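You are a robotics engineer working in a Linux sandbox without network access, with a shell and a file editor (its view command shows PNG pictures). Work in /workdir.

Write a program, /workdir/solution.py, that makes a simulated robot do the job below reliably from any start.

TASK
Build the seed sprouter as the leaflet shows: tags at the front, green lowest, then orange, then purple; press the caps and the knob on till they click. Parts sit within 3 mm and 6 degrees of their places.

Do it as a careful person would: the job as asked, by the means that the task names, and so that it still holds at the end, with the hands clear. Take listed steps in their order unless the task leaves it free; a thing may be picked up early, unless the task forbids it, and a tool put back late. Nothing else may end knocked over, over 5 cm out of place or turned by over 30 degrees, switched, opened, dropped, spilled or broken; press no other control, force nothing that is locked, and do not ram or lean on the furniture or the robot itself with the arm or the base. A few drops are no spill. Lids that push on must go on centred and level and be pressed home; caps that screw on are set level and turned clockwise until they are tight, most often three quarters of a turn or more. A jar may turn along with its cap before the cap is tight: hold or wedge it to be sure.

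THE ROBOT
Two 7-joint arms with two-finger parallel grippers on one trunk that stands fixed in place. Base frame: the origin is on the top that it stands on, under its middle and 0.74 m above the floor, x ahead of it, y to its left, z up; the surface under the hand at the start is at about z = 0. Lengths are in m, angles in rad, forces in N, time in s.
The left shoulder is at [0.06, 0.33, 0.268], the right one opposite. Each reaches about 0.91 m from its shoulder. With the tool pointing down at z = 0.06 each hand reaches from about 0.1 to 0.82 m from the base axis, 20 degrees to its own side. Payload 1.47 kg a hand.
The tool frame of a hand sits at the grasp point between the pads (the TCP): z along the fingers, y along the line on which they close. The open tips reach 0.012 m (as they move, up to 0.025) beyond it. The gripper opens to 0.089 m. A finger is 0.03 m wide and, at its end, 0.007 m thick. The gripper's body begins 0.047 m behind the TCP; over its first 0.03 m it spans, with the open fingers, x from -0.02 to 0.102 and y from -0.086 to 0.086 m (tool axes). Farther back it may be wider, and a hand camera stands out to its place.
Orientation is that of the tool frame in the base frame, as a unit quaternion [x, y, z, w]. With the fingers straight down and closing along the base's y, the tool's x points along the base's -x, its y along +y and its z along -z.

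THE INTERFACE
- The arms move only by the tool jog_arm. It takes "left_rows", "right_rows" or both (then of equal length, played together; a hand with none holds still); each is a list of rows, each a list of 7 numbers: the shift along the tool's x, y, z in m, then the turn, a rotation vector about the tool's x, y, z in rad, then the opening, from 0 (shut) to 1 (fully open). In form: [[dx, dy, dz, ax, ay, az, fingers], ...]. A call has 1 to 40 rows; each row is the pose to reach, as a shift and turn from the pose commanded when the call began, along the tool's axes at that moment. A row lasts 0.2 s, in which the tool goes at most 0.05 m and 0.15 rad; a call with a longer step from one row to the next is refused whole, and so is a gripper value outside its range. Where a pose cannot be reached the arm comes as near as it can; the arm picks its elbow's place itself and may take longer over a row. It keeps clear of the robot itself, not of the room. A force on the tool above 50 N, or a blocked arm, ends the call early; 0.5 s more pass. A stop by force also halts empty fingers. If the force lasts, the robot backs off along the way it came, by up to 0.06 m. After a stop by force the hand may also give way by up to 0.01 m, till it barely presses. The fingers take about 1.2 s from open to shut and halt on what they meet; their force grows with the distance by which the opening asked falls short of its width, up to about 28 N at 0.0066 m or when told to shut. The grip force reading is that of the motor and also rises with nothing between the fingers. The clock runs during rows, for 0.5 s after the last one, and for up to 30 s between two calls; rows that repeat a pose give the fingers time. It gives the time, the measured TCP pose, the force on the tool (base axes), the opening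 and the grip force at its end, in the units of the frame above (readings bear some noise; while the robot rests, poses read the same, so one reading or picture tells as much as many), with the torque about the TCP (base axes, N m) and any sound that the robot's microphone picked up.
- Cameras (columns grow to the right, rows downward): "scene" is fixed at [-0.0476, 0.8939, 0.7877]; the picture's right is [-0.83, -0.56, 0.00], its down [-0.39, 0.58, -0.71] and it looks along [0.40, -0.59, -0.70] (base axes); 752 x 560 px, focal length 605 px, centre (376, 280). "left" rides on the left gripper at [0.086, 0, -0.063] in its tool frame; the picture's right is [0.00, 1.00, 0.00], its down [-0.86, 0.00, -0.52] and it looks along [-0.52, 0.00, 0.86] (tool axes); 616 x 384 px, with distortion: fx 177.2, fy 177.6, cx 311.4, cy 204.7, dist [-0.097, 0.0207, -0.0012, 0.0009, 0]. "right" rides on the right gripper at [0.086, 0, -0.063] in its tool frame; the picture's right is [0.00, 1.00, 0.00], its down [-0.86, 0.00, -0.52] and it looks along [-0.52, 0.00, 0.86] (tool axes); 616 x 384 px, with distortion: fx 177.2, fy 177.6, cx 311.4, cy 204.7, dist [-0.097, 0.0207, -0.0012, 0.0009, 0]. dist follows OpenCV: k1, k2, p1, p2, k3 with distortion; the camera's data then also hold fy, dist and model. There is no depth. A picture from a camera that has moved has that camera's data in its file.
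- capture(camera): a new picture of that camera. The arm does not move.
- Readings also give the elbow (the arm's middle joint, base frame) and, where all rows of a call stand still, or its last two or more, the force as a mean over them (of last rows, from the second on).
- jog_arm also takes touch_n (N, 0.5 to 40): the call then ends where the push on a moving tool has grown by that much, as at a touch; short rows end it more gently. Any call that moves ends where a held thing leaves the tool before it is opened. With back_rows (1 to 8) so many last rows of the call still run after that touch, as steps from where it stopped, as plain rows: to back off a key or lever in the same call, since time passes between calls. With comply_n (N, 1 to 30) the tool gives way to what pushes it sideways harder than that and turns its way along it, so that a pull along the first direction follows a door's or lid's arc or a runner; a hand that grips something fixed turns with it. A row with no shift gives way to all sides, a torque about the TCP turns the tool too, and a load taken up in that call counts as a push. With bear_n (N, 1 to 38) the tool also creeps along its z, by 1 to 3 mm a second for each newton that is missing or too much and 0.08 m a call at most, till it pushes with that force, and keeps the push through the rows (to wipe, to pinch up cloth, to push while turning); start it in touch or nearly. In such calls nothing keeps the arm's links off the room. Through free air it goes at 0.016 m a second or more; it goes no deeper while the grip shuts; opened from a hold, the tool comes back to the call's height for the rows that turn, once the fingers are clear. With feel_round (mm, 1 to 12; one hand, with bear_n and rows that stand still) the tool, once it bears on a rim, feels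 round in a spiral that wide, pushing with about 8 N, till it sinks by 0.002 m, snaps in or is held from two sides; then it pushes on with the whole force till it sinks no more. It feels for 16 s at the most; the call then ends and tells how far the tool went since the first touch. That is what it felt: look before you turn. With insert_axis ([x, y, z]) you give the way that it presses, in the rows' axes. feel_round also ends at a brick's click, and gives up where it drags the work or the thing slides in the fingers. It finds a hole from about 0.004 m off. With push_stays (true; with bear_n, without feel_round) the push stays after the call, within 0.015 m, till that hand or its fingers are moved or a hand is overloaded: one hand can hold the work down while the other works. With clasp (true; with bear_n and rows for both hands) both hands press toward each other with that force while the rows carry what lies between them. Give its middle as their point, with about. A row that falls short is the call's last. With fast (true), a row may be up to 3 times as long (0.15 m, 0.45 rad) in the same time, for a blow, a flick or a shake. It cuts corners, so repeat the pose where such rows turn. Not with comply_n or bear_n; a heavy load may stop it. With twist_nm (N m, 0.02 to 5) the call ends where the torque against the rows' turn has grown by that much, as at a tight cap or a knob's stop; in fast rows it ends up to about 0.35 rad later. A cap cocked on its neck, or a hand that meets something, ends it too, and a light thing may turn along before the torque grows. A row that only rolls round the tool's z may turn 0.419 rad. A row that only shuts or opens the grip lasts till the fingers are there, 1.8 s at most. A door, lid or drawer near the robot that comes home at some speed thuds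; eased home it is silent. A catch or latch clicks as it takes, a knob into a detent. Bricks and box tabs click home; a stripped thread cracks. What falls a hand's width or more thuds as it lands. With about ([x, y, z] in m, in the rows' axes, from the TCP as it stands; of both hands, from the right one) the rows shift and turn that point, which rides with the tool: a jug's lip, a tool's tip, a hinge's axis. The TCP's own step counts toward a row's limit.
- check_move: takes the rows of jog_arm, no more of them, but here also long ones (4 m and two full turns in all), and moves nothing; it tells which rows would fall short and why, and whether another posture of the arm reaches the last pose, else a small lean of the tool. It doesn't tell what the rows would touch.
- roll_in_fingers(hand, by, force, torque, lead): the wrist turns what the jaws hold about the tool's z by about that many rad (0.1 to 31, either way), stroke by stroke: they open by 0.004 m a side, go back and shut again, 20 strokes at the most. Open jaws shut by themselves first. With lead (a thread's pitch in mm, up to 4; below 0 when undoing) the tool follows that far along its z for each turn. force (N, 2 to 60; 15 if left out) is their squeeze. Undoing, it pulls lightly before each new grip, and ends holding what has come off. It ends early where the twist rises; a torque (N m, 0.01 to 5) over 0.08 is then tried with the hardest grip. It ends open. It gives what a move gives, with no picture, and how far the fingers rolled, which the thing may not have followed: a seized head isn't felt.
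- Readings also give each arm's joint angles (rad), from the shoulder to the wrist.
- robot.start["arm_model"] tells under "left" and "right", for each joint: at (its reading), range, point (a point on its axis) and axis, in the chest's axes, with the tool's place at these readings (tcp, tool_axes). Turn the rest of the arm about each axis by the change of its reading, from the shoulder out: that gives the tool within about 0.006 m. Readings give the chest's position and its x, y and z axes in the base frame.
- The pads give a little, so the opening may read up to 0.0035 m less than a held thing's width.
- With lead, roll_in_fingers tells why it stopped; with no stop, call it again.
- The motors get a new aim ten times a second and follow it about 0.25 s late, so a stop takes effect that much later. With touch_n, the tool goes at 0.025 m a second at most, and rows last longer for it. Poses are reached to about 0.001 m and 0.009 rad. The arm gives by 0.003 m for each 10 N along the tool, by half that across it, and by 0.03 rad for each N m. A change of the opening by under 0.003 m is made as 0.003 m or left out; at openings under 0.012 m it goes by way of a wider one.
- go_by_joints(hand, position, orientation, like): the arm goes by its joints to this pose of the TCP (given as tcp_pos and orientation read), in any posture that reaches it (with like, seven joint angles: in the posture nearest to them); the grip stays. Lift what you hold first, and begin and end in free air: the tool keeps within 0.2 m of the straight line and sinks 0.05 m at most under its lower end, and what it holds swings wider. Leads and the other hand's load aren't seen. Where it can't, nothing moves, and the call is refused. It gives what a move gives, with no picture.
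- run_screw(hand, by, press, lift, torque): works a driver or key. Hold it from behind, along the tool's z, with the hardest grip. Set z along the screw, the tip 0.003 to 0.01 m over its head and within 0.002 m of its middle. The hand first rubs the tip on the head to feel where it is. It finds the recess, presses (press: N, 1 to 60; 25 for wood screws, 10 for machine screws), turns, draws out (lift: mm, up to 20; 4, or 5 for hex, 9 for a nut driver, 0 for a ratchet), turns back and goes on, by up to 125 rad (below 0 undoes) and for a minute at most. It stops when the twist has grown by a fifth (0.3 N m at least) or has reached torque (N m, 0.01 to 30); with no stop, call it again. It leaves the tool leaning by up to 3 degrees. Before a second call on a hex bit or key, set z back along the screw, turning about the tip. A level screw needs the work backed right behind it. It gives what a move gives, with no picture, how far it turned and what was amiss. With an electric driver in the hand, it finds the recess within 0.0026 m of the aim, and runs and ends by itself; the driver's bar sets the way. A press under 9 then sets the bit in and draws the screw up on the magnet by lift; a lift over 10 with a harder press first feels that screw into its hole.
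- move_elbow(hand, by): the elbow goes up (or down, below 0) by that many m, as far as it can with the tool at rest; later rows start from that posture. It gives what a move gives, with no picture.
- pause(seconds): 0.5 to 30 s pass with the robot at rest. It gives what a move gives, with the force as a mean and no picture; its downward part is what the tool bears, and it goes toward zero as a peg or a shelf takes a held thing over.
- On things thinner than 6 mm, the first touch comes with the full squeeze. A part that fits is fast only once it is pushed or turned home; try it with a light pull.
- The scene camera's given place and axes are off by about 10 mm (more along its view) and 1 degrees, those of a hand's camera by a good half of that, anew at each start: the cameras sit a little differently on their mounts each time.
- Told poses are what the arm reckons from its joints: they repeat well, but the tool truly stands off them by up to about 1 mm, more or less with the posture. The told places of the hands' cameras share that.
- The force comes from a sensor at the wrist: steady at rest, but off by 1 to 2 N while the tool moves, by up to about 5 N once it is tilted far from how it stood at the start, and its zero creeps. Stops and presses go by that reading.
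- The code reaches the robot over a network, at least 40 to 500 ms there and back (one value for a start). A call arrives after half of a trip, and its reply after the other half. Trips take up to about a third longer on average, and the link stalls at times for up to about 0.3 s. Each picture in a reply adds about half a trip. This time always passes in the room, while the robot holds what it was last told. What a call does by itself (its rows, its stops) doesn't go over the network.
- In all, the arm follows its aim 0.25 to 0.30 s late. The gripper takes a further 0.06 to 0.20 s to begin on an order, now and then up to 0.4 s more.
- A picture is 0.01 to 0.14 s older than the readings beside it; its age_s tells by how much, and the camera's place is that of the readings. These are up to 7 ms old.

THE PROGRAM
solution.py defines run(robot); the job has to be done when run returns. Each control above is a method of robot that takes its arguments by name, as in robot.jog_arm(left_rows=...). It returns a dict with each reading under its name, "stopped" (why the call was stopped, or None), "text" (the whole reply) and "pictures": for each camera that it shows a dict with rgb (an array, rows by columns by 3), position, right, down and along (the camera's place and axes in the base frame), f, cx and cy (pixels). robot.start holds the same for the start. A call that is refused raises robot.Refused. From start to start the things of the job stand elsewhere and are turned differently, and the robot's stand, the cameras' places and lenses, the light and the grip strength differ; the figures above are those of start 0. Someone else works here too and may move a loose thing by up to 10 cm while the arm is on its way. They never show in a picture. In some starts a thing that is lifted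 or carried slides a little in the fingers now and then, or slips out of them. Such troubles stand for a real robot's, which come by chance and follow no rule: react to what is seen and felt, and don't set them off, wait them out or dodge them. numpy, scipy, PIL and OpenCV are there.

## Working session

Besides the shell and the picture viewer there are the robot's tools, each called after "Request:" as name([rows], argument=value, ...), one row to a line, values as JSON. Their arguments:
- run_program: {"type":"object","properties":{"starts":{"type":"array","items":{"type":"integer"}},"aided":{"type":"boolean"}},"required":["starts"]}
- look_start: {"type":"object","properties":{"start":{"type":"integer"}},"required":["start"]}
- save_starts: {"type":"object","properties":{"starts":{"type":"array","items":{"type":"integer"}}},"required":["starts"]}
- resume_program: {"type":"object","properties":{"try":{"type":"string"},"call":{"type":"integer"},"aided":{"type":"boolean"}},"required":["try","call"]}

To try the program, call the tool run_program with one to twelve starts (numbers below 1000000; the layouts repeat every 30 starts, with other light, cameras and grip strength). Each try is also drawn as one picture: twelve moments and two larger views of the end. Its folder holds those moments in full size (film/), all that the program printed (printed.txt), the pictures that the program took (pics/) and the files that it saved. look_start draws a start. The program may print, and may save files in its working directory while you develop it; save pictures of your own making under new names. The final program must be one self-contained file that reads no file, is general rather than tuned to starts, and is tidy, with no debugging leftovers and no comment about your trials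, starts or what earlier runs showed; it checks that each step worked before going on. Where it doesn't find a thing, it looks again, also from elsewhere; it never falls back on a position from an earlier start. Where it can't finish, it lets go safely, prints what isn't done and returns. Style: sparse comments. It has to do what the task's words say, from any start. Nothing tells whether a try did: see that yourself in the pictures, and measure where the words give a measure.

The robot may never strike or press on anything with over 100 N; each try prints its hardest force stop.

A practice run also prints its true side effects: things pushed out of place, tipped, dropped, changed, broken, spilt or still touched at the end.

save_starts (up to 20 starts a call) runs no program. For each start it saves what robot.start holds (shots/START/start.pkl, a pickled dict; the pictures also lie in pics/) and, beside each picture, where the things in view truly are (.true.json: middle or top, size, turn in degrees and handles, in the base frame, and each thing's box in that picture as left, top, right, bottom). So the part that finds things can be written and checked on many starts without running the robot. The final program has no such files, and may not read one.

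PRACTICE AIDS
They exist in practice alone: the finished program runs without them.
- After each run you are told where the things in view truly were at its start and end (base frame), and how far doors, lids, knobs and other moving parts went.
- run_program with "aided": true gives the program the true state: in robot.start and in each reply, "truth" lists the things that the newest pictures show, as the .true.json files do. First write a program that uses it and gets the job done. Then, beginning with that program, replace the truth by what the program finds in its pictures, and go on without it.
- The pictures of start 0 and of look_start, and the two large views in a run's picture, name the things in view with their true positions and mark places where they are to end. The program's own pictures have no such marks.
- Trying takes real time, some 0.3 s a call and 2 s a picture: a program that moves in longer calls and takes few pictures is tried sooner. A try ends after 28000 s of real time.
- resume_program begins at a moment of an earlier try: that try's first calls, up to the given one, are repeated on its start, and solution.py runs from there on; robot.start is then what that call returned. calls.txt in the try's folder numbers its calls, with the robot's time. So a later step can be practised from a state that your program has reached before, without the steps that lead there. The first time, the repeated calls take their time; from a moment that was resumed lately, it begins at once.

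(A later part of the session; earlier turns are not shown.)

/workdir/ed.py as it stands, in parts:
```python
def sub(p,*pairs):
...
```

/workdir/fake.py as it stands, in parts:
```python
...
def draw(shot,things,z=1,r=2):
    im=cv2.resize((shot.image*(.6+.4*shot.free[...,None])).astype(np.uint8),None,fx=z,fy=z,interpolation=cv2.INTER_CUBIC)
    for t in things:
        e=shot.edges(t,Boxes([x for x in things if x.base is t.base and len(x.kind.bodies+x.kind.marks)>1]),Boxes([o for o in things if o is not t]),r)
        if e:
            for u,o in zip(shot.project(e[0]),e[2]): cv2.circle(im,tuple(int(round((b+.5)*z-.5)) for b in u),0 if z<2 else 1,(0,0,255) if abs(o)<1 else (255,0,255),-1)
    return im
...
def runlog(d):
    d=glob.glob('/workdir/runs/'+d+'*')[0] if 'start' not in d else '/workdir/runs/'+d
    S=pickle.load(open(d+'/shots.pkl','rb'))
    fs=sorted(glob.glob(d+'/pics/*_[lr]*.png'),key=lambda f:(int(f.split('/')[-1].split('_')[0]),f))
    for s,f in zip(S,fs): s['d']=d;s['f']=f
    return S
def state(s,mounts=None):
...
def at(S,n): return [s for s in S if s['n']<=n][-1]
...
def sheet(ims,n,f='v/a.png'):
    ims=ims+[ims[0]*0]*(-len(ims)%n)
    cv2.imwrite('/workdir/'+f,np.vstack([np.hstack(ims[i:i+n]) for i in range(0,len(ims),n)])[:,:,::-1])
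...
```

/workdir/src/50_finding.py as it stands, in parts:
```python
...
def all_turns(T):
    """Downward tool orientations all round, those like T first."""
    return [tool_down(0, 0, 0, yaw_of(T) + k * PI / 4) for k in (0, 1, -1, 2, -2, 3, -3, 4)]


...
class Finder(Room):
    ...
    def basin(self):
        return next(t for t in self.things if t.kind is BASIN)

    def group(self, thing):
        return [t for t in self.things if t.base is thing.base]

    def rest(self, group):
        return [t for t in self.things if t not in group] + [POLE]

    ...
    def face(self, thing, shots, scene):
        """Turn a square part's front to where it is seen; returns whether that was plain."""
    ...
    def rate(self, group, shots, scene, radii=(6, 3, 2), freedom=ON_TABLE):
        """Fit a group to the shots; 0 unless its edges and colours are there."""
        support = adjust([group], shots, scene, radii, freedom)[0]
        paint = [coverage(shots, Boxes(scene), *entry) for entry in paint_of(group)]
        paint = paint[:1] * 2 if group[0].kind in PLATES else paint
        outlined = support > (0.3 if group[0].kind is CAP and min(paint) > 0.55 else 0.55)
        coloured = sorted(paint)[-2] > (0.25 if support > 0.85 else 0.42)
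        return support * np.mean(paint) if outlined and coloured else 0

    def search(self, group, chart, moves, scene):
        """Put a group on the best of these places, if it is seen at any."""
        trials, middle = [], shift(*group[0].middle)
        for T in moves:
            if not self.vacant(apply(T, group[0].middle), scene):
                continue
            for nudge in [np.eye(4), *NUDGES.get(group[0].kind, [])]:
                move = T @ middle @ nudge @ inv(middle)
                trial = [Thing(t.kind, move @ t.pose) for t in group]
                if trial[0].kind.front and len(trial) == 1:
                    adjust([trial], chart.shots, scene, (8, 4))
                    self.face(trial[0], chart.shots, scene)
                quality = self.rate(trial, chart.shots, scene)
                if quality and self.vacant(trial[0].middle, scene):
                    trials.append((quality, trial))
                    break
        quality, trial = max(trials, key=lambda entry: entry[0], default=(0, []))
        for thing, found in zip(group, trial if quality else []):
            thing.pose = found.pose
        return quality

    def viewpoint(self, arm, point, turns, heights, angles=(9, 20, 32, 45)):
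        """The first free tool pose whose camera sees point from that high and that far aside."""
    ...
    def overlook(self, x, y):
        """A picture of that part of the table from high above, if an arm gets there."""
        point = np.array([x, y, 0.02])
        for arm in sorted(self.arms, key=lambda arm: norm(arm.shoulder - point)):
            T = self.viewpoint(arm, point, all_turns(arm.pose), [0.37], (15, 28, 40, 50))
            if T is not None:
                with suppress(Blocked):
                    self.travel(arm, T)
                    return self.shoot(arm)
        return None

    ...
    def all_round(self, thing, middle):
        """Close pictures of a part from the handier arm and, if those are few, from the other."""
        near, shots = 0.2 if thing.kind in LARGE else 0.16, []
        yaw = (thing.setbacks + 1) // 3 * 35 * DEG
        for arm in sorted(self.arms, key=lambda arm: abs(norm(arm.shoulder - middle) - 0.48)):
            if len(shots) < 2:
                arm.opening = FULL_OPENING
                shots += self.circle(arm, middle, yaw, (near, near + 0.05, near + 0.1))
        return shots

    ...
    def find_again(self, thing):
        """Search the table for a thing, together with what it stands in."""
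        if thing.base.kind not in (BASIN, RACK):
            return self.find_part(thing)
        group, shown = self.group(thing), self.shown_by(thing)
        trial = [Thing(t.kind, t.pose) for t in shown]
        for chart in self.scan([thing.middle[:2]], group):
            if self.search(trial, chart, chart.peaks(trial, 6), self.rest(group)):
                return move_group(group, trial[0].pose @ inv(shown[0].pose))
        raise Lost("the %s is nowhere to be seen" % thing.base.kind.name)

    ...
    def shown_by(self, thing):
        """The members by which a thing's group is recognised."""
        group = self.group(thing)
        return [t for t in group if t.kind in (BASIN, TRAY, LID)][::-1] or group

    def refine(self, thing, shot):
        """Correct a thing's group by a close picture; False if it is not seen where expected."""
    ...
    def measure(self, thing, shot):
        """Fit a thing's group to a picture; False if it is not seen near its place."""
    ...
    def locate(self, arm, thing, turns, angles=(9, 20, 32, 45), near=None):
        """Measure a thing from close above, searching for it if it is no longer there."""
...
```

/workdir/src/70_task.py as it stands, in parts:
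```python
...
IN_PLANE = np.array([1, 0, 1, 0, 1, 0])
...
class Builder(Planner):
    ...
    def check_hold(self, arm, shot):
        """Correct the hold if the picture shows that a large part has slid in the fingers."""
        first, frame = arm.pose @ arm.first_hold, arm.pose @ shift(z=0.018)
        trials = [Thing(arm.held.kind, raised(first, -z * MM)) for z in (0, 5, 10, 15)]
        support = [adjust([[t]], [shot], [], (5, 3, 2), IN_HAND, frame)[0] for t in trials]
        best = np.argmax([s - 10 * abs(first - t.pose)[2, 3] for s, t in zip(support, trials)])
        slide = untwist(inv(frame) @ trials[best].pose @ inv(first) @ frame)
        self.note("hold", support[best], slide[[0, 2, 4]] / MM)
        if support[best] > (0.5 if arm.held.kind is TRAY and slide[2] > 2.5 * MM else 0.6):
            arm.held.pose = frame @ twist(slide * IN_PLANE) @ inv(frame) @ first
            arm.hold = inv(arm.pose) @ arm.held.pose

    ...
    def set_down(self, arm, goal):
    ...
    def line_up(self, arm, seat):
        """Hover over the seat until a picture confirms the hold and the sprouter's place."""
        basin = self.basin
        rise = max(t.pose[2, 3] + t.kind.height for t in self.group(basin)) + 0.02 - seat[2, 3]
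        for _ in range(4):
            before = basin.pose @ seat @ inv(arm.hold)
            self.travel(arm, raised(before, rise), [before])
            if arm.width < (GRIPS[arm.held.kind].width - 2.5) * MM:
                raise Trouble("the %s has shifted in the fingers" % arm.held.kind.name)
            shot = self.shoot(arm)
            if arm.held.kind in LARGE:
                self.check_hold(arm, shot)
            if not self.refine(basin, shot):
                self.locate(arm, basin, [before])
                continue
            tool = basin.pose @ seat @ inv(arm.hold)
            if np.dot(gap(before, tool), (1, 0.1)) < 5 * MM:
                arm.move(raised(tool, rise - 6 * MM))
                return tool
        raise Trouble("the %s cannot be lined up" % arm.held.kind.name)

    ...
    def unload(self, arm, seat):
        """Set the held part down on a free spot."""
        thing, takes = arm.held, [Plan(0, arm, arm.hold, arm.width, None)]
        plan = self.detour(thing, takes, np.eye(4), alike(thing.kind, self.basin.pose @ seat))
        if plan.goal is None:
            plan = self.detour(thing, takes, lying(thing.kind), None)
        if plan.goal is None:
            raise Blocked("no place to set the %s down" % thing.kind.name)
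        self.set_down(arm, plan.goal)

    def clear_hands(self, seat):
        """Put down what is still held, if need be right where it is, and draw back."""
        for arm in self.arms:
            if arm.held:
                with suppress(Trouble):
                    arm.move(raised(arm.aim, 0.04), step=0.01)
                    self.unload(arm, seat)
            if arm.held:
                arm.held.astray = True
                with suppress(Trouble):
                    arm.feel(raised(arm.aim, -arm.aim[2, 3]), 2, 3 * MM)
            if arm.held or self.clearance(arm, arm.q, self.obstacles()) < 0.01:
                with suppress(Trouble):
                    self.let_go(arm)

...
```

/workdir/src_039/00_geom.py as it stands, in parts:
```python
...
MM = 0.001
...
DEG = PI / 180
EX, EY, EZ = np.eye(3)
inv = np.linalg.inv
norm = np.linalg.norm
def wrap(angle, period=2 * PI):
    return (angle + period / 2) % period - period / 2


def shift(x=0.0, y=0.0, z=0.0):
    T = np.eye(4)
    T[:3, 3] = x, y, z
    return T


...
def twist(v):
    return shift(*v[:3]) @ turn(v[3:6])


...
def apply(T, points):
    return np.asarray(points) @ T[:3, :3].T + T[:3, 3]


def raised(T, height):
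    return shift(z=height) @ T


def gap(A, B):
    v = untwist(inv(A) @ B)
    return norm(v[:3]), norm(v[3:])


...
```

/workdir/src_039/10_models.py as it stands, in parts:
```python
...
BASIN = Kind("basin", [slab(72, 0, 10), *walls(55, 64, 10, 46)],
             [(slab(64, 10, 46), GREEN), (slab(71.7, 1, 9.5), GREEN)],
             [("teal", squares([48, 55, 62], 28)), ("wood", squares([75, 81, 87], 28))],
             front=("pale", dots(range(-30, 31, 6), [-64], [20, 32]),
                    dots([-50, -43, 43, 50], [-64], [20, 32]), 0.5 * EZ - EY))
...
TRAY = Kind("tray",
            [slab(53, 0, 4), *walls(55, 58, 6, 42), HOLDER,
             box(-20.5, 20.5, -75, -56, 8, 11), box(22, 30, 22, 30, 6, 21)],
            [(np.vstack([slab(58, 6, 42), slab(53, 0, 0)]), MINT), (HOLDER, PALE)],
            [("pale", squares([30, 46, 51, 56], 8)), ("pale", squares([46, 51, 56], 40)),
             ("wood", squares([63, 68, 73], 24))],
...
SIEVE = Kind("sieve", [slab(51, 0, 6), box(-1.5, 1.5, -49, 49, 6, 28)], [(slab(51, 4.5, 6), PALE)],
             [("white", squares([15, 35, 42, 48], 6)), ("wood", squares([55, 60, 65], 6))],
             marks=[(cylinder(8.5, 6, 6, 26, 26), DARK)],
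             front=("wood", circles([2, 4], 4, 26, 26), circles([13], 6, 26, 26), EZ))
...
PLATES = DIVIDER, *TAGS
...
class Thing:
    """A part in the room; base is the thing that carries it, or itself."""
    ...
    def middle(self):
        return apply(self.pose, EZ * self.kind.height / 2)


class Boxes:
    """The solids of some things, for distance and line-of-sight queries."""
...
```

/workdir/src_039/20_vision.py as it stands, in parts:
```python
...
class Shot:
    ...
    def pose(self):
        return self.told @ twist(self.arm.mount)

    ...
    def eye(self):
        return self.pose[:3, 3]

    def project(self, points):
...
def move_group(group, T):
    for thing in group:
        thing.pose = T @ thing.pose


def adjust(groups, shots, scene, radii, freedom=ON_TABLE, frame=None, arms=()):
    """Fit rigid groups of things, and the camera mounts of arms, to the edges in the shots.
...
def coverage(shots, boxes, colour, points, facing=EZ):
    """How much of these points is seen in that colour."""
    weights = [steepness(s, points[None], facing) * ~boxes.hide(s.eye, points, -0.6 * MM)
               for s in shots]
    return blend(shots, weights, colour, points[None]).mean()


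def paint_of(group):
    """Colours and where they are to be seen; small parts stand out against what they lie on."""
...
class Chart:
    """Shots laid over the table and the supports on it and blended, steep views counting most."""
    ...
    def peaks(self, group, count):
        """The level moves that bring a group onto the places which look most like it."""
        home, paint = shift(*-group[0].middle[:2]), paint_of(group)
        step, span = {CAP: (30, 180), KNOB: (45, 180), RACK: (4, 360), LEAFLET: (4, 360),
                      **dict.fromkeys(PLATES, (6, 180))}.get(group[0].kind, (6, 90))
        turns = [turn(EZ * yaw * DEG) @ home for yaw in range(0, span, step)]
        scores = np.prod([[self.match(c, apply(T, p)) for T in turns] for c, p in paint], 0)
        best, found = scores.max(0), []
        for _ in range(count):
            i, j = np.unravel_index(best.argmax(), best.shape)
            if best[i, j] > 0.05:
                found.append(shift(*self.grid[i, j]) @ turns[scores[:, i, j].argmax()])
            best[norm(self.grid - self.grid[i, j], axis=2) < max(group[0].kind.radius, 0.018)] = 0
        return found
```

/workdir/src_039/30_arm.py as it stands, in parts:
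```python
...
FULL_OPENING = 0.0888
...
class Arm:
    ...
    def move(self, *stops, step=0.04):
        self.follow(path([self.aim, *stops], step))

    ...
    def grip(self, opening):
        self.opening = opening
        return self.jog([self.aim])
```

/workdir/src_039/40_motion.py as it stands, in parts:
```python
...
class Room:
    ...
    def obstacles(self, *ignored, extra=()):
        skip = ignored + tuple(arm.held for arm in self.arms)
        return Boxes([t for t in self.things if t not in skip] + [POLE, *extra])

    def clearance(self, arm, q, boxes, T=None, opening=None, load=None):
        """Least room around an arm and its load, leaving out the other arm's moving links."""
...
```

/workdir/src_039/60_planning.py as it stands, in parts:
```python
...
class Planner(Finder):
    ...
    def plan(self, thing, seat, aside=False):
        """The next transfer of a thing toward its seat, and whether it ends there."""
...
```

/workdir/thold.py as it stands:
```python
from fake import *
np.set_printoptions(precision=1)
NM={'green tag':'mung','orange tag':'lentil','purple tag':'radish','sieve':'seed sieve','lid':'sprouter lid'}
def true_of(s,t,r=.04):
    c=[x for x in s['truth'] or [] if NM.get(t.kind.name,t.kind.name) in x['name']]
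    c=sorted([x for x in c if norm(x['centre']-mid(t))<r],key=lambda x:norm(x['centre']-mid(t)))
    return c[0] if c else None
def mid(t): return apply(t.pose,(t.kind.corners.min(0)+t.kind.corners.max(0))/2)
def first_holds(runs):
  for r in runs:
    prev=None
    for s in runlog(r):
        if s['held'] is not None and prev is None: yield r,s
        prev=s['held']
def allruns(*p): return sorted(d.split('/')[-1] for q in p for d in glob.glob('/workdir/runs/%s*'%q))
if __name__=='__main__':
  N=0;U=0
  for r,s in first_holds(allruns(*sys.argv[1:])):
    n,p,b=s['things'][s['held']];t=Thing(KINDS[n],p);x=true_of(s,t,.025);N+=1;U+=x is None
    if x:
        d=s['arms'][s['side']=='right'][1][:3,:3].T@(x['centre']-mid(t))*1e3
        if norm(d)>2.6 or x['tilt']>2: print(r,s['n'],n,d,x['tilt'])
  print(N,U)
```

View /workdir/v/a.png

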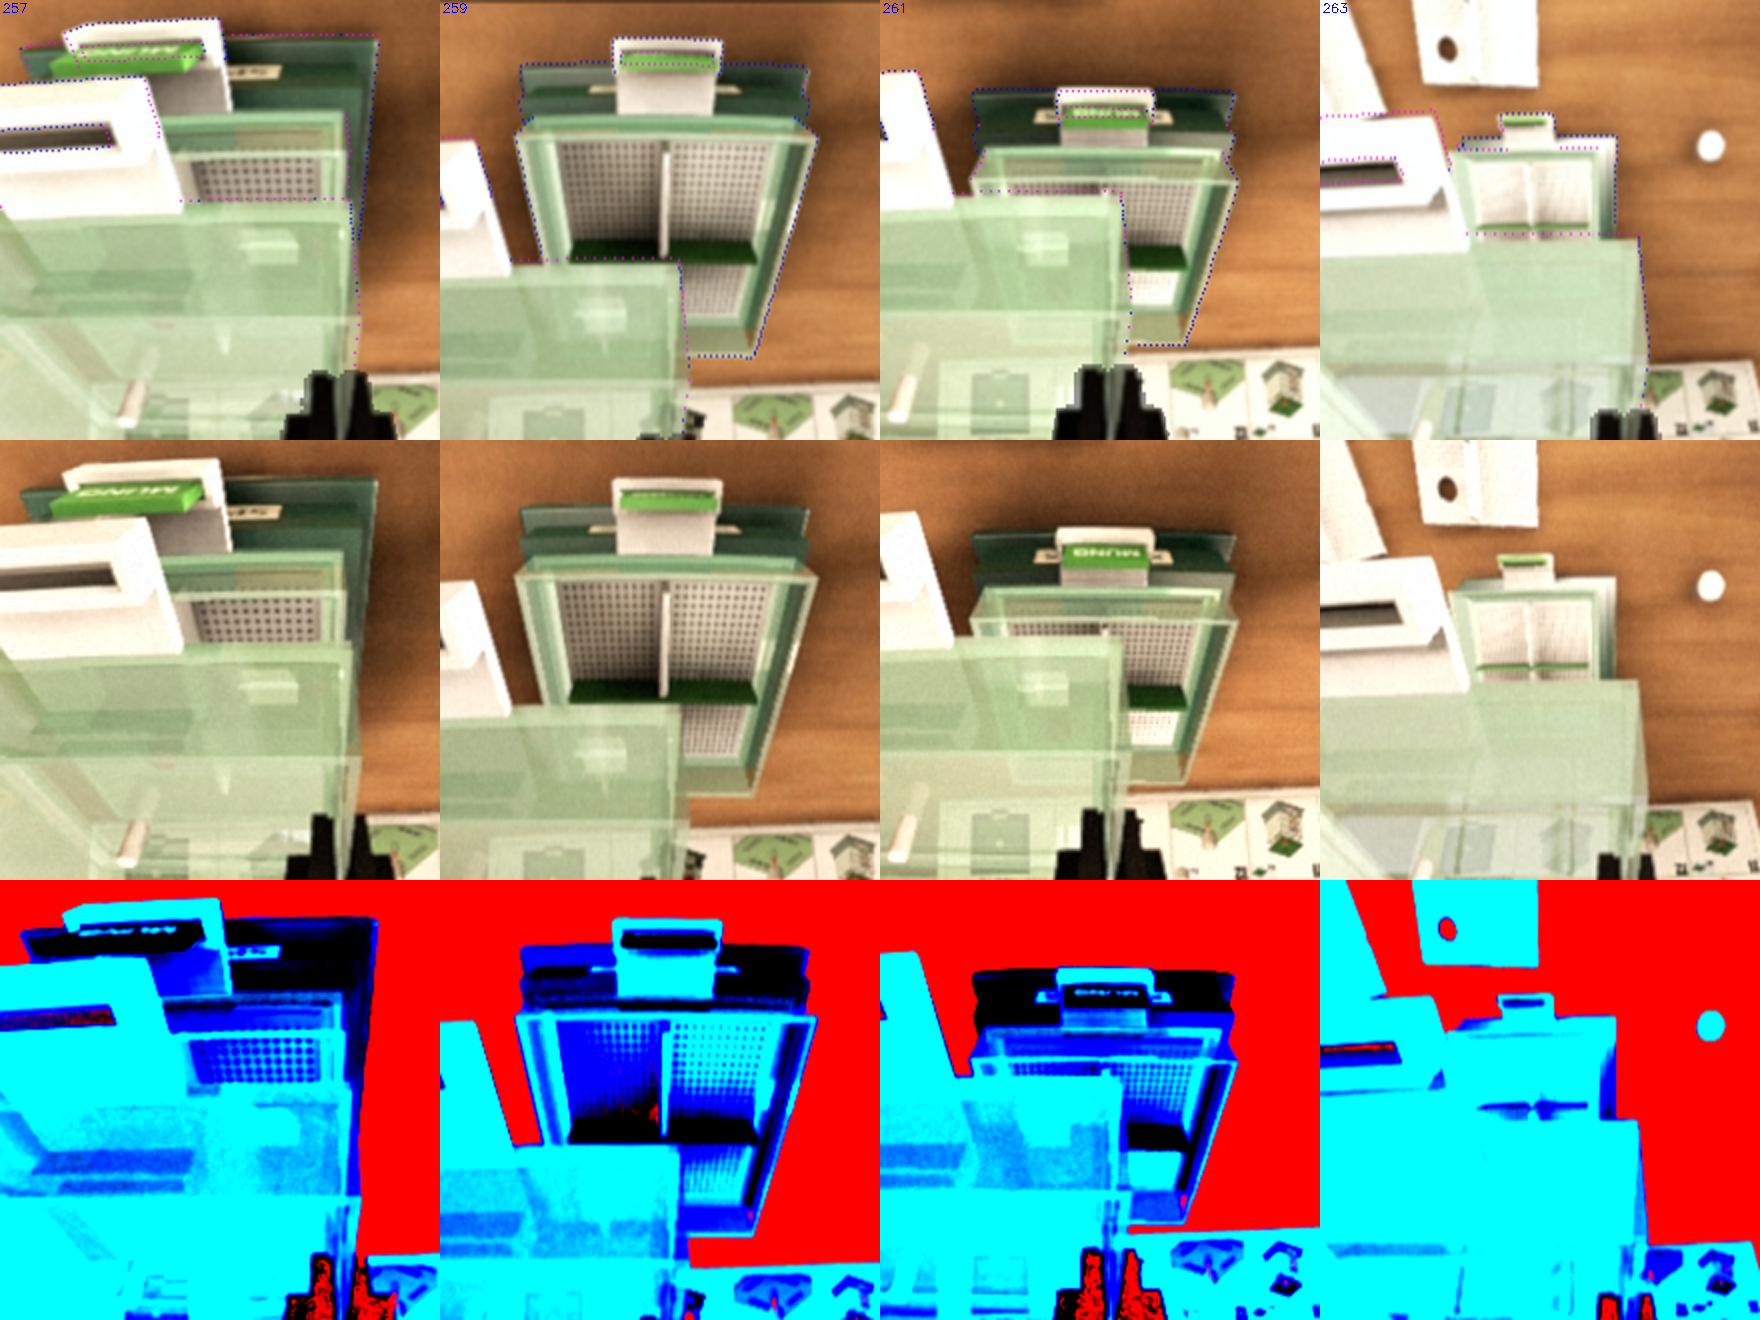

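```bash
cd /workdir && cat > e1.py <<'EOF'
from ed import sub
sub('src/50_finding.py',
'''        paint = paint[:1] * 2 if group[0].kind in PLATES else paint
''','''        if group[0].kind in PLATES or group[0].kind is not group[-1].kind is BASIN:
            paint = paint[:1] * 2
''',
'''                if trial[0].kind.front and len(trial) == 1:
                    adjust([trial], chart.shots, scene, (8, 4))
                    self.face(trial[0], chart.shots, scene)
''','''                if trial[0].kind.front:
                    adjust([trial], chart.shots, scene, (8, 4))
                if trial[-1].kind in (TRAY, SIEVE):
                    self.face(trial[0], chart.shots, scene)
''',
'''        for arm in sorted(self.arms, key=lambda arm: norm(arm.shoulder - point)):
            T = self.viewpoint(arm, point, all_turns(arm.pose), [0.37], (15, 28, 40, 50))
''','''        for arm in sorted(self.arms, key=lambda arm: norm(arm.shoulder - point) + bool(arm.held)):
            T = self.viewpoint(arm, point, all_turns(arm.pose), [0.37], (15, 28, 40, 50))
''',
'''            if len(shots) < 2:
                arm.opening = FULL_OPENING
''','''            if len(shots) < 2 and not arm.held:
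                arm.opening = FULL_OPENING
''',
'''            if self.search(trial, chart, chart.peaks(trial, 6), self.rest(group)):
''','''            if self.search(trial, chart, [np.eye(4), *chart.peaks(trial, 6)], self.rest(group)):
''')
sub('src/20_vision.py',
'''for yaw in range(0, span, step)]''','''for yaw in wrap(np.arange(0, span, step), span)]''')
sub('src/70_task.py',
'''        for _ in range(4):
            before = basin.pose @ seat @ inv(arm.hold)
''','''        located = False
        for _ in range(4):
            before = basin.pose @ seat @ inv(arm.hold)
''',
'''            if not self.refine(basin, shot):
                self.locate(arm, basin, [before])
                continue
''','''            if not (self.refine(basin, shot) or located):
                located = self.locate(arm, basin, [before])
                continue
''',
'''                with suppress(Trouble):
                    arm.move(raised(arm.aim, 0.04), step=0.01)
                    self.unload(arm, seat)
''','''                with suppress(Trouble):
                    arm.move(raised(arm.aim, 0.04), step=0.01)
            if arm.held:
                with suppress(Trouble):
                    self.unload(arm, seat)
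''')
EOF
python3 e1.py; cat t165.py; cat runs/042_start165/printed.txt | tail; cat runs/042_start156/printed.txt | tail -5
```

```text
from thold import *
np.set_printoptions(precision=2)
ims=[]
for r,ns in (('042_start165',(167,228,673,734,749,799)),('038_start155',(136,)),('038_start152',(139,))):
  S=runlog(r)
  for n in ns:
    s=at(S,n);W,sh=state(s);a=sh.arm;a.first_hold=a.hold;t=a.held
    x=true_of(s,t,.03);d0=a.pose[:3,:3].T@(x['centre']-mid(t))*1e3
    W.check_hold(a,sh)
    tr=Thing(TRAY,t.pose);adjust([[tr]],[sh],[],(5,3,2),IN_HAND,a.pose@shift(z=.018))
    print(r,n,'true',d0,x['tilt'],'fit',a.pose[:3,:3].T@(x['centre']-mid(tr))*1e3, 'hold',a.first_hold[:3,3]*1e3)
    im=draw(sh,[tr],1)[0:300,60:520].copy();cv2.putText(im,str(n),(2,14),0,.5,(0,0,255),1);ims.append(im)
sheet(ims,4)
Setback: the tray does not go in.
Setback: the cap left the fingers.
Setback: the orange tag left the fingers.
Setback: the tray does not go in.
Setback: the tray does not go in.
The sprouter is built.
Stopped: the basin is nowhere to be seen. Not done: tray, sieve, cap, orange tag, divider, tray, sieve, cap, purple tag, divider, lid, knob.
```

```bash
cd /workdir && for f in runs/0[34]*/log.txt; do awk -v f=$f '/ plan /{p=$4} / seen /{if ($4>15) print f,p,$4,$5}' $f; done | head -70; ls runs/039_start165; cat dev_log.py
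```

```text
runs/032_start41/log.txt tray 59.133 0.005
runs/032_start41/log.txt green 26.181 3.138
runs/032_start42/log.txt cap 55.86 0.678
runs/032_start42/log.txt cap 24.066 3.142
runs/032_start43/log.txt purple 25.991 3.142
runs/032_start43/log.txt purple 25.964 3.141
runs/032_start43/log.txt purple 25.944 3.142
runs/032_start43/log.txt purple 26.028 3.142
runs/032_start44/log.txt purple 25.945 3.142
runs/032_start44/log.txt purple 25.888 3.141
runs/032_start44/log.txt purple 25.999 3.142
runs/032_start47/log.txt cap 24.041 3.142
runs/032_start48/log.txt tray 60.946 0.001
runs/032_start48/log.txt cap 24.005 3.142
runs/032_start81/log.txt tray 78.163 0.011
runs/032_start81/log.txt cap 24.126 3.142
runs/032_start89/log.txt tray 90.869 0.009
runs/035_start123/log.txt cap 24.003 3.142
runs/035_start123/log.txt cap 24.026 3.142
runs/037_start135/log.txt tray 70.38 0.015
runs/037_start136/log.txt cap 52.935 0.01
runs/037_start139/log.txt cap 59.064 0.578
runs/037_start139/log.txt cap 115.002 1.573
runs/037_start141/log.txt cap 20.605 1.611
runs/037_start141/log.txt sieve 47.904 0.011
runs/037_start142/log.txt cap 109.208 2.268
runs/037_start145/log.txt tray 51.441 0.01
runs/038_start140/log.txt divider 22.154 3.141
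runs/038_start146/log.txt cap 74.807 0.269
runs/038_start149/log.txt tray 72.358 0.015
runs/038_start149/log.txt purple 25.405 3.14
runs/038_start149/log.txt purple 26.81 3.141
runs/038_start152/log.txt tray 98.861 0.0
runs/038_start154/log.txt sieve 64.005 0.014
runs/042_start165/log.txt cap 312.132 2.356
calls.txt
film
film.png
pics
printed.txt
solution.py


import pickle,time,traceback
np.set_printoptions(precision=2,suppress=True,linewidth=170)
LOG=open('log.txt','w',buffering=1);STATE={'n':0,'clock':0,'truth':None,'shots':[]}
def note(*a): print('#%d t%.0f'%(STATE['n'],STATE['clock']),*[round(float(x),3) if isinstance(x,(float,np.floating)) else x for x in a],file=LOG)
Builder.note=Arm.note=staticmethod(note)
class Spy:
    def __init__(s,r): s.r=r;s.start=r.start;s.Refused=r.Refused
    def __getattr__(s,name):
        def f(**k):
            try: r=getattr(s.r,name)(**k)
            except s.Refused as e: note('REFUSED',name,e);raise
            STATE['n']+=1;STATE['clock']=r.get('clock',STATE['clock'])
            if r.get('truth') and name=='capture': STATE['truth']=r['truth']
            if name!='capture':
                sd=k.get('hand') or ('left' if 'left_rows' in k else 'right')
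                o={a:b for a,b in k.items() if 'rows' not in a and name=='jog_arm'}
                ex=[l for l in r['text'].split('\n') if l and not l.startswith(('left_','right_','chest','clock','left joints','right joints'))];ex=[l.replace('the force on the tool changed by as much as was asked','TOUCH').split('; the commanded')[0] for l in ex]
                if o or r['stopped'] or ex or name!='jog_arm':
                    note('   ',name,sd,o,'pos',np.array(r[sd+'_tcp_pos'])*1000,'F',r[sd+'_wrist_force'],'w',r[sd+'_gripper_width'],' / '.join(ex)[:330])
            return r
        return f
_shoot=Builder.shoot
def shoot(self,arm,reply=None):
    reply=reply or self.robot.capture(camera=arm.side)
    sh=_shoot(self,arm,reply)
    pic=dict(reply['pictures'][arm.side]);pic['rgb']=None
    STATE['shots'].append(dict(n=STATE['n'],side=arm.side,pic=pic,arms=[(b.q,b.pose,b.width) for b in self.arms],mounts=[b.mount for b in self.arms],
        things=[(t.kind.name,t.pose,t.base.kind.name) for t in self.things],held=self.things.index(arm.held) if arm.held in self.things else None,truth=reply.get('truth'),table=getattr(self,'table',None)))
    return sh
Builder.shoot=shoot
def traced(name,show):
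    f=getattr(Builder,name)
    def g(self,*a,**k):
        t=time.process_time();r=f(self,*a,**k);s=show(self,r,*a)
        if s is not None: note(name,*s,'(%.1fs)'%(time.process_time()-t))
        return r
    setattr(Builder,name,g)
traced('rate',lambda s,r,g,sh,*a:(g[0].kind.name,r,g[0].middle*1000) if a[1:] and len(sh)==1 else None)
traced('take_stock',lambda s,r,*a:([g[0].kind.name for g in r[0]],[b.mount*1000 for b in s.arms]))
traced('study_basin',lambda s,r,*a:([b.mount*1000 for b in s.arms],))
traced('face',lambda s,r,t,sh,*a:(t.kind.name,r,len(sh)) if t in s.things and (t.kind is BASIN or not r or len(sh)>1) else None)
traced('overlook',lambda s,r,*a:a)
NM={'green tag':'mung','orange tag':'lentil','purple tag':'radish','sieve':'seed sieve','lid':'sprouter lid'}
def true_of(t):
    m=apply(t.pose,(t.kind.corners.min(0)+t.kind.corners.max(0))/2)
    c=sorted([x for x in STATE['truth'] or [] if NM.get(t.kind.name,t.kind.name) in x['name']],key=lambda x:norm(x['centre']-m))
    return ((m*1000).round(),'tilt %.0f'%(np.arccos(np.clip(t.pose[2,2],-1,1))/DEG))+(('err',((m-c[0]['centre'])*1000).round(),'true tilt',c[0]['tilt']) if c else ())
traced('find_part',lambda s,r,t:true_of(t))
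traced('plan',lambda s,r,*a:())
_run=run
def run(robot):
    try: _run(Spy(robot))
    except Exception: note(traceback.format_exc());print('CRASH')
    note('end');pickle.dump(STATE['shots'],open('shots.pkl','wb'))
```

```bash
cd /workdir && python3 t165.py
```

```text
hold 0.40828402366863903 [-0.85  2.86  8.97]
042_start165 167 true [0.61 0.06 3.34] 1 fit [0.92 0.66 0.25] hold [ -0.01 -56.5   45.1 ]
hold 0.7852760736196319 [ -0.5    3.51 -16.72]
042_start165 228 true [-1.06 -0.11  3.41] 1 fit [-0.29 -0.11 -0.05] hold [ -0.37 -56.3   45.1 ]
hold 0.3652694610778443 [-1.88  3.71 22.83]
042_start165 673 true [-0.39 -0.24  4.23] 1 fit [-0.2  -0.48  5.61] hold [ -0.2 -56.5  45.4]
hold 0.49122807017543857 [ 2.87  4.27 -0.37]
042_start165 734 true [ 0.26 -0.48  5.63] 1 fit [-0.5  -0.74  8.35] hold [  0.  -56.5  44.8]
hold 0.35502958579881655 [-0.45  4.83 15.95]
042_start165 749 true [ 0.63 -0.34  4.97] 1 fit [-0.92 -0.89  7.09] hold [  0.  -56.5  44.8]
hold 0.38181818181818183 [-2.06 -0.18  7.34]
042_start165 799 true [-0.91  0.27 -0.28] 0 fit [ 1.23 -0.07 -0.27] hold [ -0.2 -56.5  44.9]
hold 0.5773809523809523 [ 0.56  4.02 37.12]
038_start155 136 true [0.42 0.07 4.8 ] 2 fit [-0.52 -0.02  0.51] hold [ 0.21 56.5  44.7 ]
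hold 0.47674418604651164 [-0.65  0.24  3.17]
038_start152 139 true [-0.13  0.43  0.5 ] 0 fit [0.13 0.25 0.21] hold [ 0.58 56.3  44.7 ]
```

```bash
cd /workdir && cat > e2.py <<'EOF'
from ed import sub
sub('src/70_task.py',
'''        if support[best] > (0.5 if arm.held.kind is TRAY and slide[2] > 2.5 * MM else 0.6):
            arm.held.pose = frame @ twist(slide * IN_PLANE) @ inv(frame) @ first
''','''        plain = support[best] > 0.55 + 0.05 * (slide[2] < 2.5 * MM or arm.held.kind is not TRAY)
        if plain or support[best] > 0.3 and arm.held.kind is TRAY and slide[2] > 2.5 * MM:
            arm.held.pose = frame @ twist(slide * IN_PLANE) @ inv(frame) @ first
''')
sub('src/70_task.py',
('        plain = support[best]','            arm.hold = inv(arm.pose) @ arm.held.pose'),
'''        plain = support[best] > 0.6
        if plain or (support[best] > 0.3 and arm.held.kind is TRAY and slide[2] > 2.5 * MM):
            slip = twist(slide * IN_PLANE) if plain else shift(z=slide[2])
            arm.held.pose = frame @ slip @ inv(frame) @ first
''',
'''        self.set_down(arm, plan.goal)

    def clear_hands''','''        self.set_down(arm, plan.goal)
        if self.clearance(arm, arm.q, self.obstacles(), opening=FULL_OPENING) > 0.01:
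            arm.grip(FULL_OPENING)

    def clear_hands''')
EOF
python3 e2.py; cat > thold3.py <<'EOF'
from thold import *
np.set_printoptions(precision=1)
n=0
for r in allruns(*sys.argv[1:]):
  try: S=runlog(r)
  except Exception: continue
  for s in S:
    if s['held'] is None or s['things'][s['held']][0]!='tray' or 'f' not in s: continue
    W,sh=state(s);a=sh.arm
    if a.held is None: continue
    a.first_hold=a.hold;t=a.held
    x=true_of(s,t,.03)
    if not x: continue
    d0=a.pose[:3,:3].T@(x['centre']-mid(t))*1e3
    out=[];W.note=lambda *v:out.append(v)
    W.check_hold(a,sh);n+=1
    d1=a.pose[:3,:3].T@(x['centre']-mid(t))*1e3
    if abs(d0[2])>2 or norm(d1)>2 or out[0][2][1]>2: print(r,s['n'],'%.2f'%out[0][1],out[0][2],'before',d0,'after',d1)
print(n)
EOF
python3 thold3.py 032 035 037 038 040 041 042
```

```text
032_start41 380 0.81 [ -1.5   2.7 -19.1] before [-0.3 -0.   3.6] after [ 1.3 -0.   0.9]
032_start42 378 0.60 [ 0.5  7.  11.8] before [0.7 0.1 7.7] after [0.7 0.1 0.8]
032_start42 393 0.61 [ 0.8  6.8 13.7] before [ 0.1 -0.2  7.1] after [-0.7 -0.2  0.1]
032_start45 441 0.35 [-0.5  1.5 52.3] before [-0.8  0.7  4. ] after [-0.8  0.7  4. ]
032_start45 456 0.42 [-1.7  4.3 10.7] before [-1.8 -0.4  3.9] after [-1.8 -0.4 -0.4]
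032_start81 322 0.80 [  0.5   3.1 -10.4] before [-0.1  0.1  3.3] after [-0.5  0.1  0.1]
037_start143 152 0.54 [-0.1  3.6  8.1] before [-0.3  0.2  4. ] after [-0.3  0.2  0.4]
037_start143 167 0.54 [0.2 3.9 8.2] before [0.6 0.9 4.8] after [0.6 0.9 0.9]
037_start144 152 0.79 [0.4 4.9 1.5] before [-0.4  0.5  6.2] after [-0.8  0.5  1.3]
038_start140 172 0.57 [-0.8  3.1  5.1] before [-0.2  0.7  3. ] after [-0.2  0.7 -0. ]
038_start140 187 0.62 [-0.8  2.9  5.8] before [-0.6  0.1  3. ] after [0.2 0.1 0. ]
038_start147 381 0.73 [-1.1  4.3 17.3] before [0.9 0.2 3.9] after [ 1.9  0.2 -0.6]
038_start149 433 0.81 [ 0.5 -1.5 -0.2] before [-0.9  0.4 -0.2] after [-1.5  0.4  1.4]
038_start151 450 0.72 [  1.8   7.1 -14.1] before [ 1.2 -0.5  7.7] after [-0.4 -0.5  0.7]
038_start155 136 0.58 [ 0.6  4.  37.1] before [0.4 0.1 4.8] after [0.4 0.1 0.8]
038_start155 151 0.59 [ 0.3  4.  37.9] before [0.2 0.3 4.1] after [0.2 0.3 0.1]
042_start165 167 0.41 [-0.9  2.9  9. ] before [0.6 0.1 3.3] after [0.6 0.1 0.5]
042_start165 182 0.39 [0.5 2.9 5.2] before [ 0.5 -0.6  3.1] after [ 0.5 -0.6  0.2]
042_start165 228 0.79 [ -0.5   3.5 -16.7] before [-1.1 -0.1  3.4] after [-0.5 -0.1 -0.1]
042_start165 673 0.37 [-1.9  3.7 22.8] before [-0.4 -0.2  4.2] after [-0.4 -0.2  0.5]
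042_start165 688 0.40 [-1.7  3.3 17.6] before [-0.1 -0.3  3.7] after [-0.1 -0.3  0.4]
042_start165 734 0.49 [ 2.9  4.3 -0.4] before [ 0.3 -0.5  5.6] after [ 0.3 -0.5  1.4]
042_start165 749 0.36 [-0.5  4.8 15.9] before [ 0.6 -0.3  5. ] after [ 0.6 -0.3  0.1]
142
```

```bash
cd /workdir && cat tstock2.py && (timeout 560 python3 tstock2.py 032 035 > /tmp/a.txt 2>&1 & timeout 560 python3 tstock2.py 037 038 042 > /tmp/b.txt 2>&1; wait; cut -c1-160 /tmp/a.txt /tmp/b.txt)
```

```text
from thold import *
def go(r):
    S=runlog(r);W=Builder(Fake(int(r.split('start')[1]),S[0]['d']));W.note=lambda *a:0
    shots=mkshots(W,[(s['side'],dict(s['pic'],rgb=cv2.imread(s['f'])[:,:,::-1].copy()),s['arms']) for s in S[:10]])
    m=W.take_stock(shots)[0];ref=[s for s in S if len(s['things'])>=20][0]['things']
    bad=[(t.kind.name,(t.middle*1e3).round()) for t in W.things if min(norm(Thing(t.kind,p).middle-t.middle)+(.05*gap(p,t.pose)[1] if t.kind in(TRAY,SIEVE) else 0) for n,p,b in ref if n==t.kind.name)>.008]
    return r,[g[0].kind.name for g in m],bad
if __name__=='__main__':
    import multiprocessing as mp;cv2.setNumThreads(1)
    with mp.Pool(2) as p:
        for o in p.imap(go,allruns(*sys.argv[1:])): print(*o)
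032_start39 [] []
032_start40 [] []
032_start41 [] []
032_start42 [] []
032_start43 [] []
032_start44 [] []
032_start45 [] []
032_start46 [] []
032_start47 [] []
032_start48 [] []
032_start81 [] []
032_start89 [] []
035_start123 [] []
035_start133 [] []
037_start134 [] []
037_start135 [] []
037_start136 [] []
037_start137 [] []
037_start138 [] []
037_start139 [] []
037_start140 [] [('knob', array([ 397., -158.,   12.]))]
037_start141 [] []
037_start142 [] []
037_start143 [] []
037_start144 [] []
037_start145 [] [('cap', array([207., 129.,   7.]))]
038_start140 [] []
038_start141 [] []
038_start146 [] []
038_start147 [] []
038_start148 [] []
038_start149 [] []
038_start150 [] []
038_start151 [] []
038_start152 [] []
038_start153 [] []
038_start154 [] []
038_start155 [] []
042_start156 [] []
042_start165 [] []
```

```bash
cd /workdir && cat > tagain.py <<'EOF'
from thold import *
def go(r):
    rng=np.random.default_rng(1);out=[];fp=0;N=0
    S=runlog(r)
    for k,s in enumerate(S):
        if 'f' not in s or len(s['things'])<20 or k<20: continue
        high=s['pic']['position'][2]>0.36
        if not high and k%7: continue
        W,sh=state(s);W.note=lambda *a:0
        b=W.basin;g=W.group(b);true=b.pose.copy()
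        if norm((sh.eye-b.middle)[:2])>0.35: continue
        a=rng.uniform(0,7);d=rng.uniform(.02,.1)
        move_group(g,shift(d*np.cos(a),d*np.sin(a)))
        if high:
            u=sh.project(apply(true,EZ*.05))
            if not(60<u[0]<556 and 40<u[1]<290): continue
            chart=Chart([sh],Boxes(W.rest(g)),b.middle[:2],[.33]*2,3*MM,())
            W.scan=lambda *a:[chart]
            try: W.find_again(b);e=gap(true,b.pose);out.append('%d:%d ok %.1f/%.2f'%(s['n'],len(g),e[0]*1e3,e[1]))
            except Lost: out.append('%d:%d LOST'%(s['n'],len(g)))
        else:
            N+=1
            if (W.refine(b,sh) or W.measure(b,sh)) and gap(true,b.pose)[0]>.003: out.append('%d:%d FALSE %.0f'%(s['n'],len(g),gap(true,b.pose)[0]*1e3))
    return r,N,out
if __name__=='__main__':
    import multiprocessing as mp;cv2.setNumThreads(1)
    with mp.Pool(2) as p:
        for o in p.imap(go,allruns(*sys.argv[1:])):
            if o[2]: print(*o)
EOF
timeout 570 python3 tagain.py 032 035 037 038 042 | cut -c1-260
```

```text
032_start40 8 ['60:1 ok 0.5/0.00', '286:6 FALSE 25']
032_start41 10 ['176:1 ok 0.8/0.00', '277:4 ok 3.4/0.00']
032_start42 14 ['129:1 ok 1.0/0.00', '249:3 ok 1.4/0.00']
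032_start44 17 ['499:12 ok 0.8/0.00']
032_start45 10 ['179:1 ok 1.0/0.00']
032_start47 14 ['74:1 ok 1.0/0.00', '93:1 ok 2.0/0.00', '633:16 ok 0.8/0.01']
032_start48 10 ['70:1 FALSE 94', '181:1 ok 0.4/0.00', '254:1 LOST']
032_start81 19 ['118:1 ok 1.5/0.00', '127:1 ok 1.6/0.00', '129:1 FALSE 17', '139:1 ok 1.6/0.00', '147:1 ok 1.5/0.00', '159:1 ok 1.5/0.00', '167:1 ok 1.4/0.00', '301:6 ok 0.8/0.00', '610:13 ok 1.0/0.00']
032_start89 12 ['125:1 ok 0.2/0.00']
035_start133 11 ['240:4 ok 1.2/0.00']
037_start134 10 ['64:1 ok 0.9/0.00']
037_start139 14 ['117:1 ok 2.0/0.01', '297:6 ok 2.0/0.00', '351:8 ok 1.4/0.00', '468:10 ok 0.2/0.00', '641:16 ok 0.9/0.00']
037_start140 6 ['51:1 ok 0.5/0.00', '186:2 ok 2.3/0.01', '205:2 ok 0.8/0.00', '215:2 ok 2.8/0.00']
037_start141 27 ['113:1 ok 1.1/0.00', '121:1 ok 1.1/0.00', '123:1 FALSE 17', '133:1 ok 1.3/0.00', '141:1 ok 1.0/0.00', '149:1 ok 0.5/0.00', '159:1 ok 1.2/0.00', '169:1 ok 1.4/0.00', '188:1 ok 1.1/0.00', '199:1 ok 1.2/0.00', '213:1 ok 0.1/0.00', '221:1 ok 1.1/0
037_start142 13 ['96:1 ok 0.5/0.00', '191:1 FALSE 10']
037_start144 7 ['349:7 LOST']
037_start145 11 ['66:1 ok 0.9/0.00']
038_start141 15 ['117:1 ok 1.5/0.00', '126:1 ok 1.2/0.00', '128:1 FALSE 20', '138:1 ok 1.6/0.00', '146:1 ok 1.1/0.00', '154:1 ok 0.5/0.00', '164:1 ok 1.4/0.00', '176:1 ok 1.5/0.00', '462:13 ok 0.4/0.00', '476:13 ok 0.5/0.00']
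038_start146 10 ['109:1 ok 0.7/0.00']
038_start149 14 ['127:1 ok 1.0/0.00', '152:1 ok 1.0/0.00', '540:14 ok 0.1/0.00', '595:14 ok 0.2/0.01']
038_start150 12 ['466:17 LOST', '483:17 LOST']
038_start154 8 ['182:2 ok 1.7/0.00']
038_start155 12 ['502:14 LOST']
042_start156 5 ['263:6 ok 1.8/0.00', '265:6 LOST', '267:6 LOST']
042_start165 10 ['116:1 ok 0.6/0.00', '284:3 ok 1.4/0.00', '343:3 ok 1.1/0.00']
```

```bash
cd /workdir && cat > tagain2.py <<'EOF'
from thold import *
np.set_printoptions(precision=2)
ims=[]
for r,n in (('032_start40',286),('032_start48',254),('037_start144',349),('038_start150',466),('038_start155',502),('042_start156',265),('042_start156',267),('037_start142',191)):
    s=at(runlog(r),n);W,sh=state(s);g=W.group(W.basin);scene=W.rest(g)
    tr=[Thing(t.kind,t.pose) for t in W.shown_by(W.basin)]
    chart=Chart([sh],Boxes(W.rest(g)),W.basin.middle[:2],[.33]*2,3*MM,())
    pk=[(round(gap(tr[0].pose,T@tr[0].pose)[0]*1e3),round(gap(tr[0].pose,T@tr[0].pose)[1]/DEG)) for T in chart.peaks(tr,6)]
    sup=adjust([tr],[sh],scene,(6,3,2))
    print(r,n,sh.arm.held and sh.arm.held.kind.name,tr[0].kind.name,np.round(sup,2),[(e[0],round(float(coverage([sh],Boxes(scene),*e)),2)) for e in paint_of(tr)],pk)
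    im=draw(sh,tr);cv2.putText(im,r+' %d'%n,(2,14),0,.5,(0,0,255),1);ims.append(im)
sheet(ims,3)
EOF
python3 tagain2.py
```

```text
032_start40 286 None tray [0.96] [('pale', 0.56), ('wood', 0.33)] [(264, 6), (161, 0), (17, 0), (76, 24), (211, 0), (231, 0)]
032_start48 254 None basin [0.64] [('teal', 0.2), ('wood', 0.74)] [(11, 0), (295, 24), (259, 12), (220, 12), (320, 24), (234, 12)]
037_start144 349 None tray [0.94] [('pale', 0.77), ('wood', 0.32)] [(17, 0), (178, 12), (174, 0), (274, 42), (182, 0), (261, 12)]
038_start150 466 None lid [0.87] [('green', 0.99), ('wood', 0.17)] [(21, 30), (87, 0), (259, 6), (318, 12), (279, 6), (284, 18)]
038_start155 502 None tray [0.95] [('pale', 0.95), ('wood', 0.19)] [(50, 24), (48, 6), (81, 42), (99, 18), (237, 18), (311, 24)]
042_start156 265 tray tray [0.] [('pale', 0.38), ('wood', 0.34)] [(203, 0), (227, 24), (122, 6), (117, 6), (214, 12), (111, 18)]
042_start156 267 None tray [0.77] [('pale', 0.94), ('wood', 0.16)] [(221, 6), (133, 6), (42, 24), (265, 6), (61, 24), (97, 12)]
037_start142 191 None basin [0.98] [('teal', 0.8), ('wood', 0.79)] [(7, 6), (106, 12), (105, 0), (187, 0), (184, 6), (240, 18)]
```

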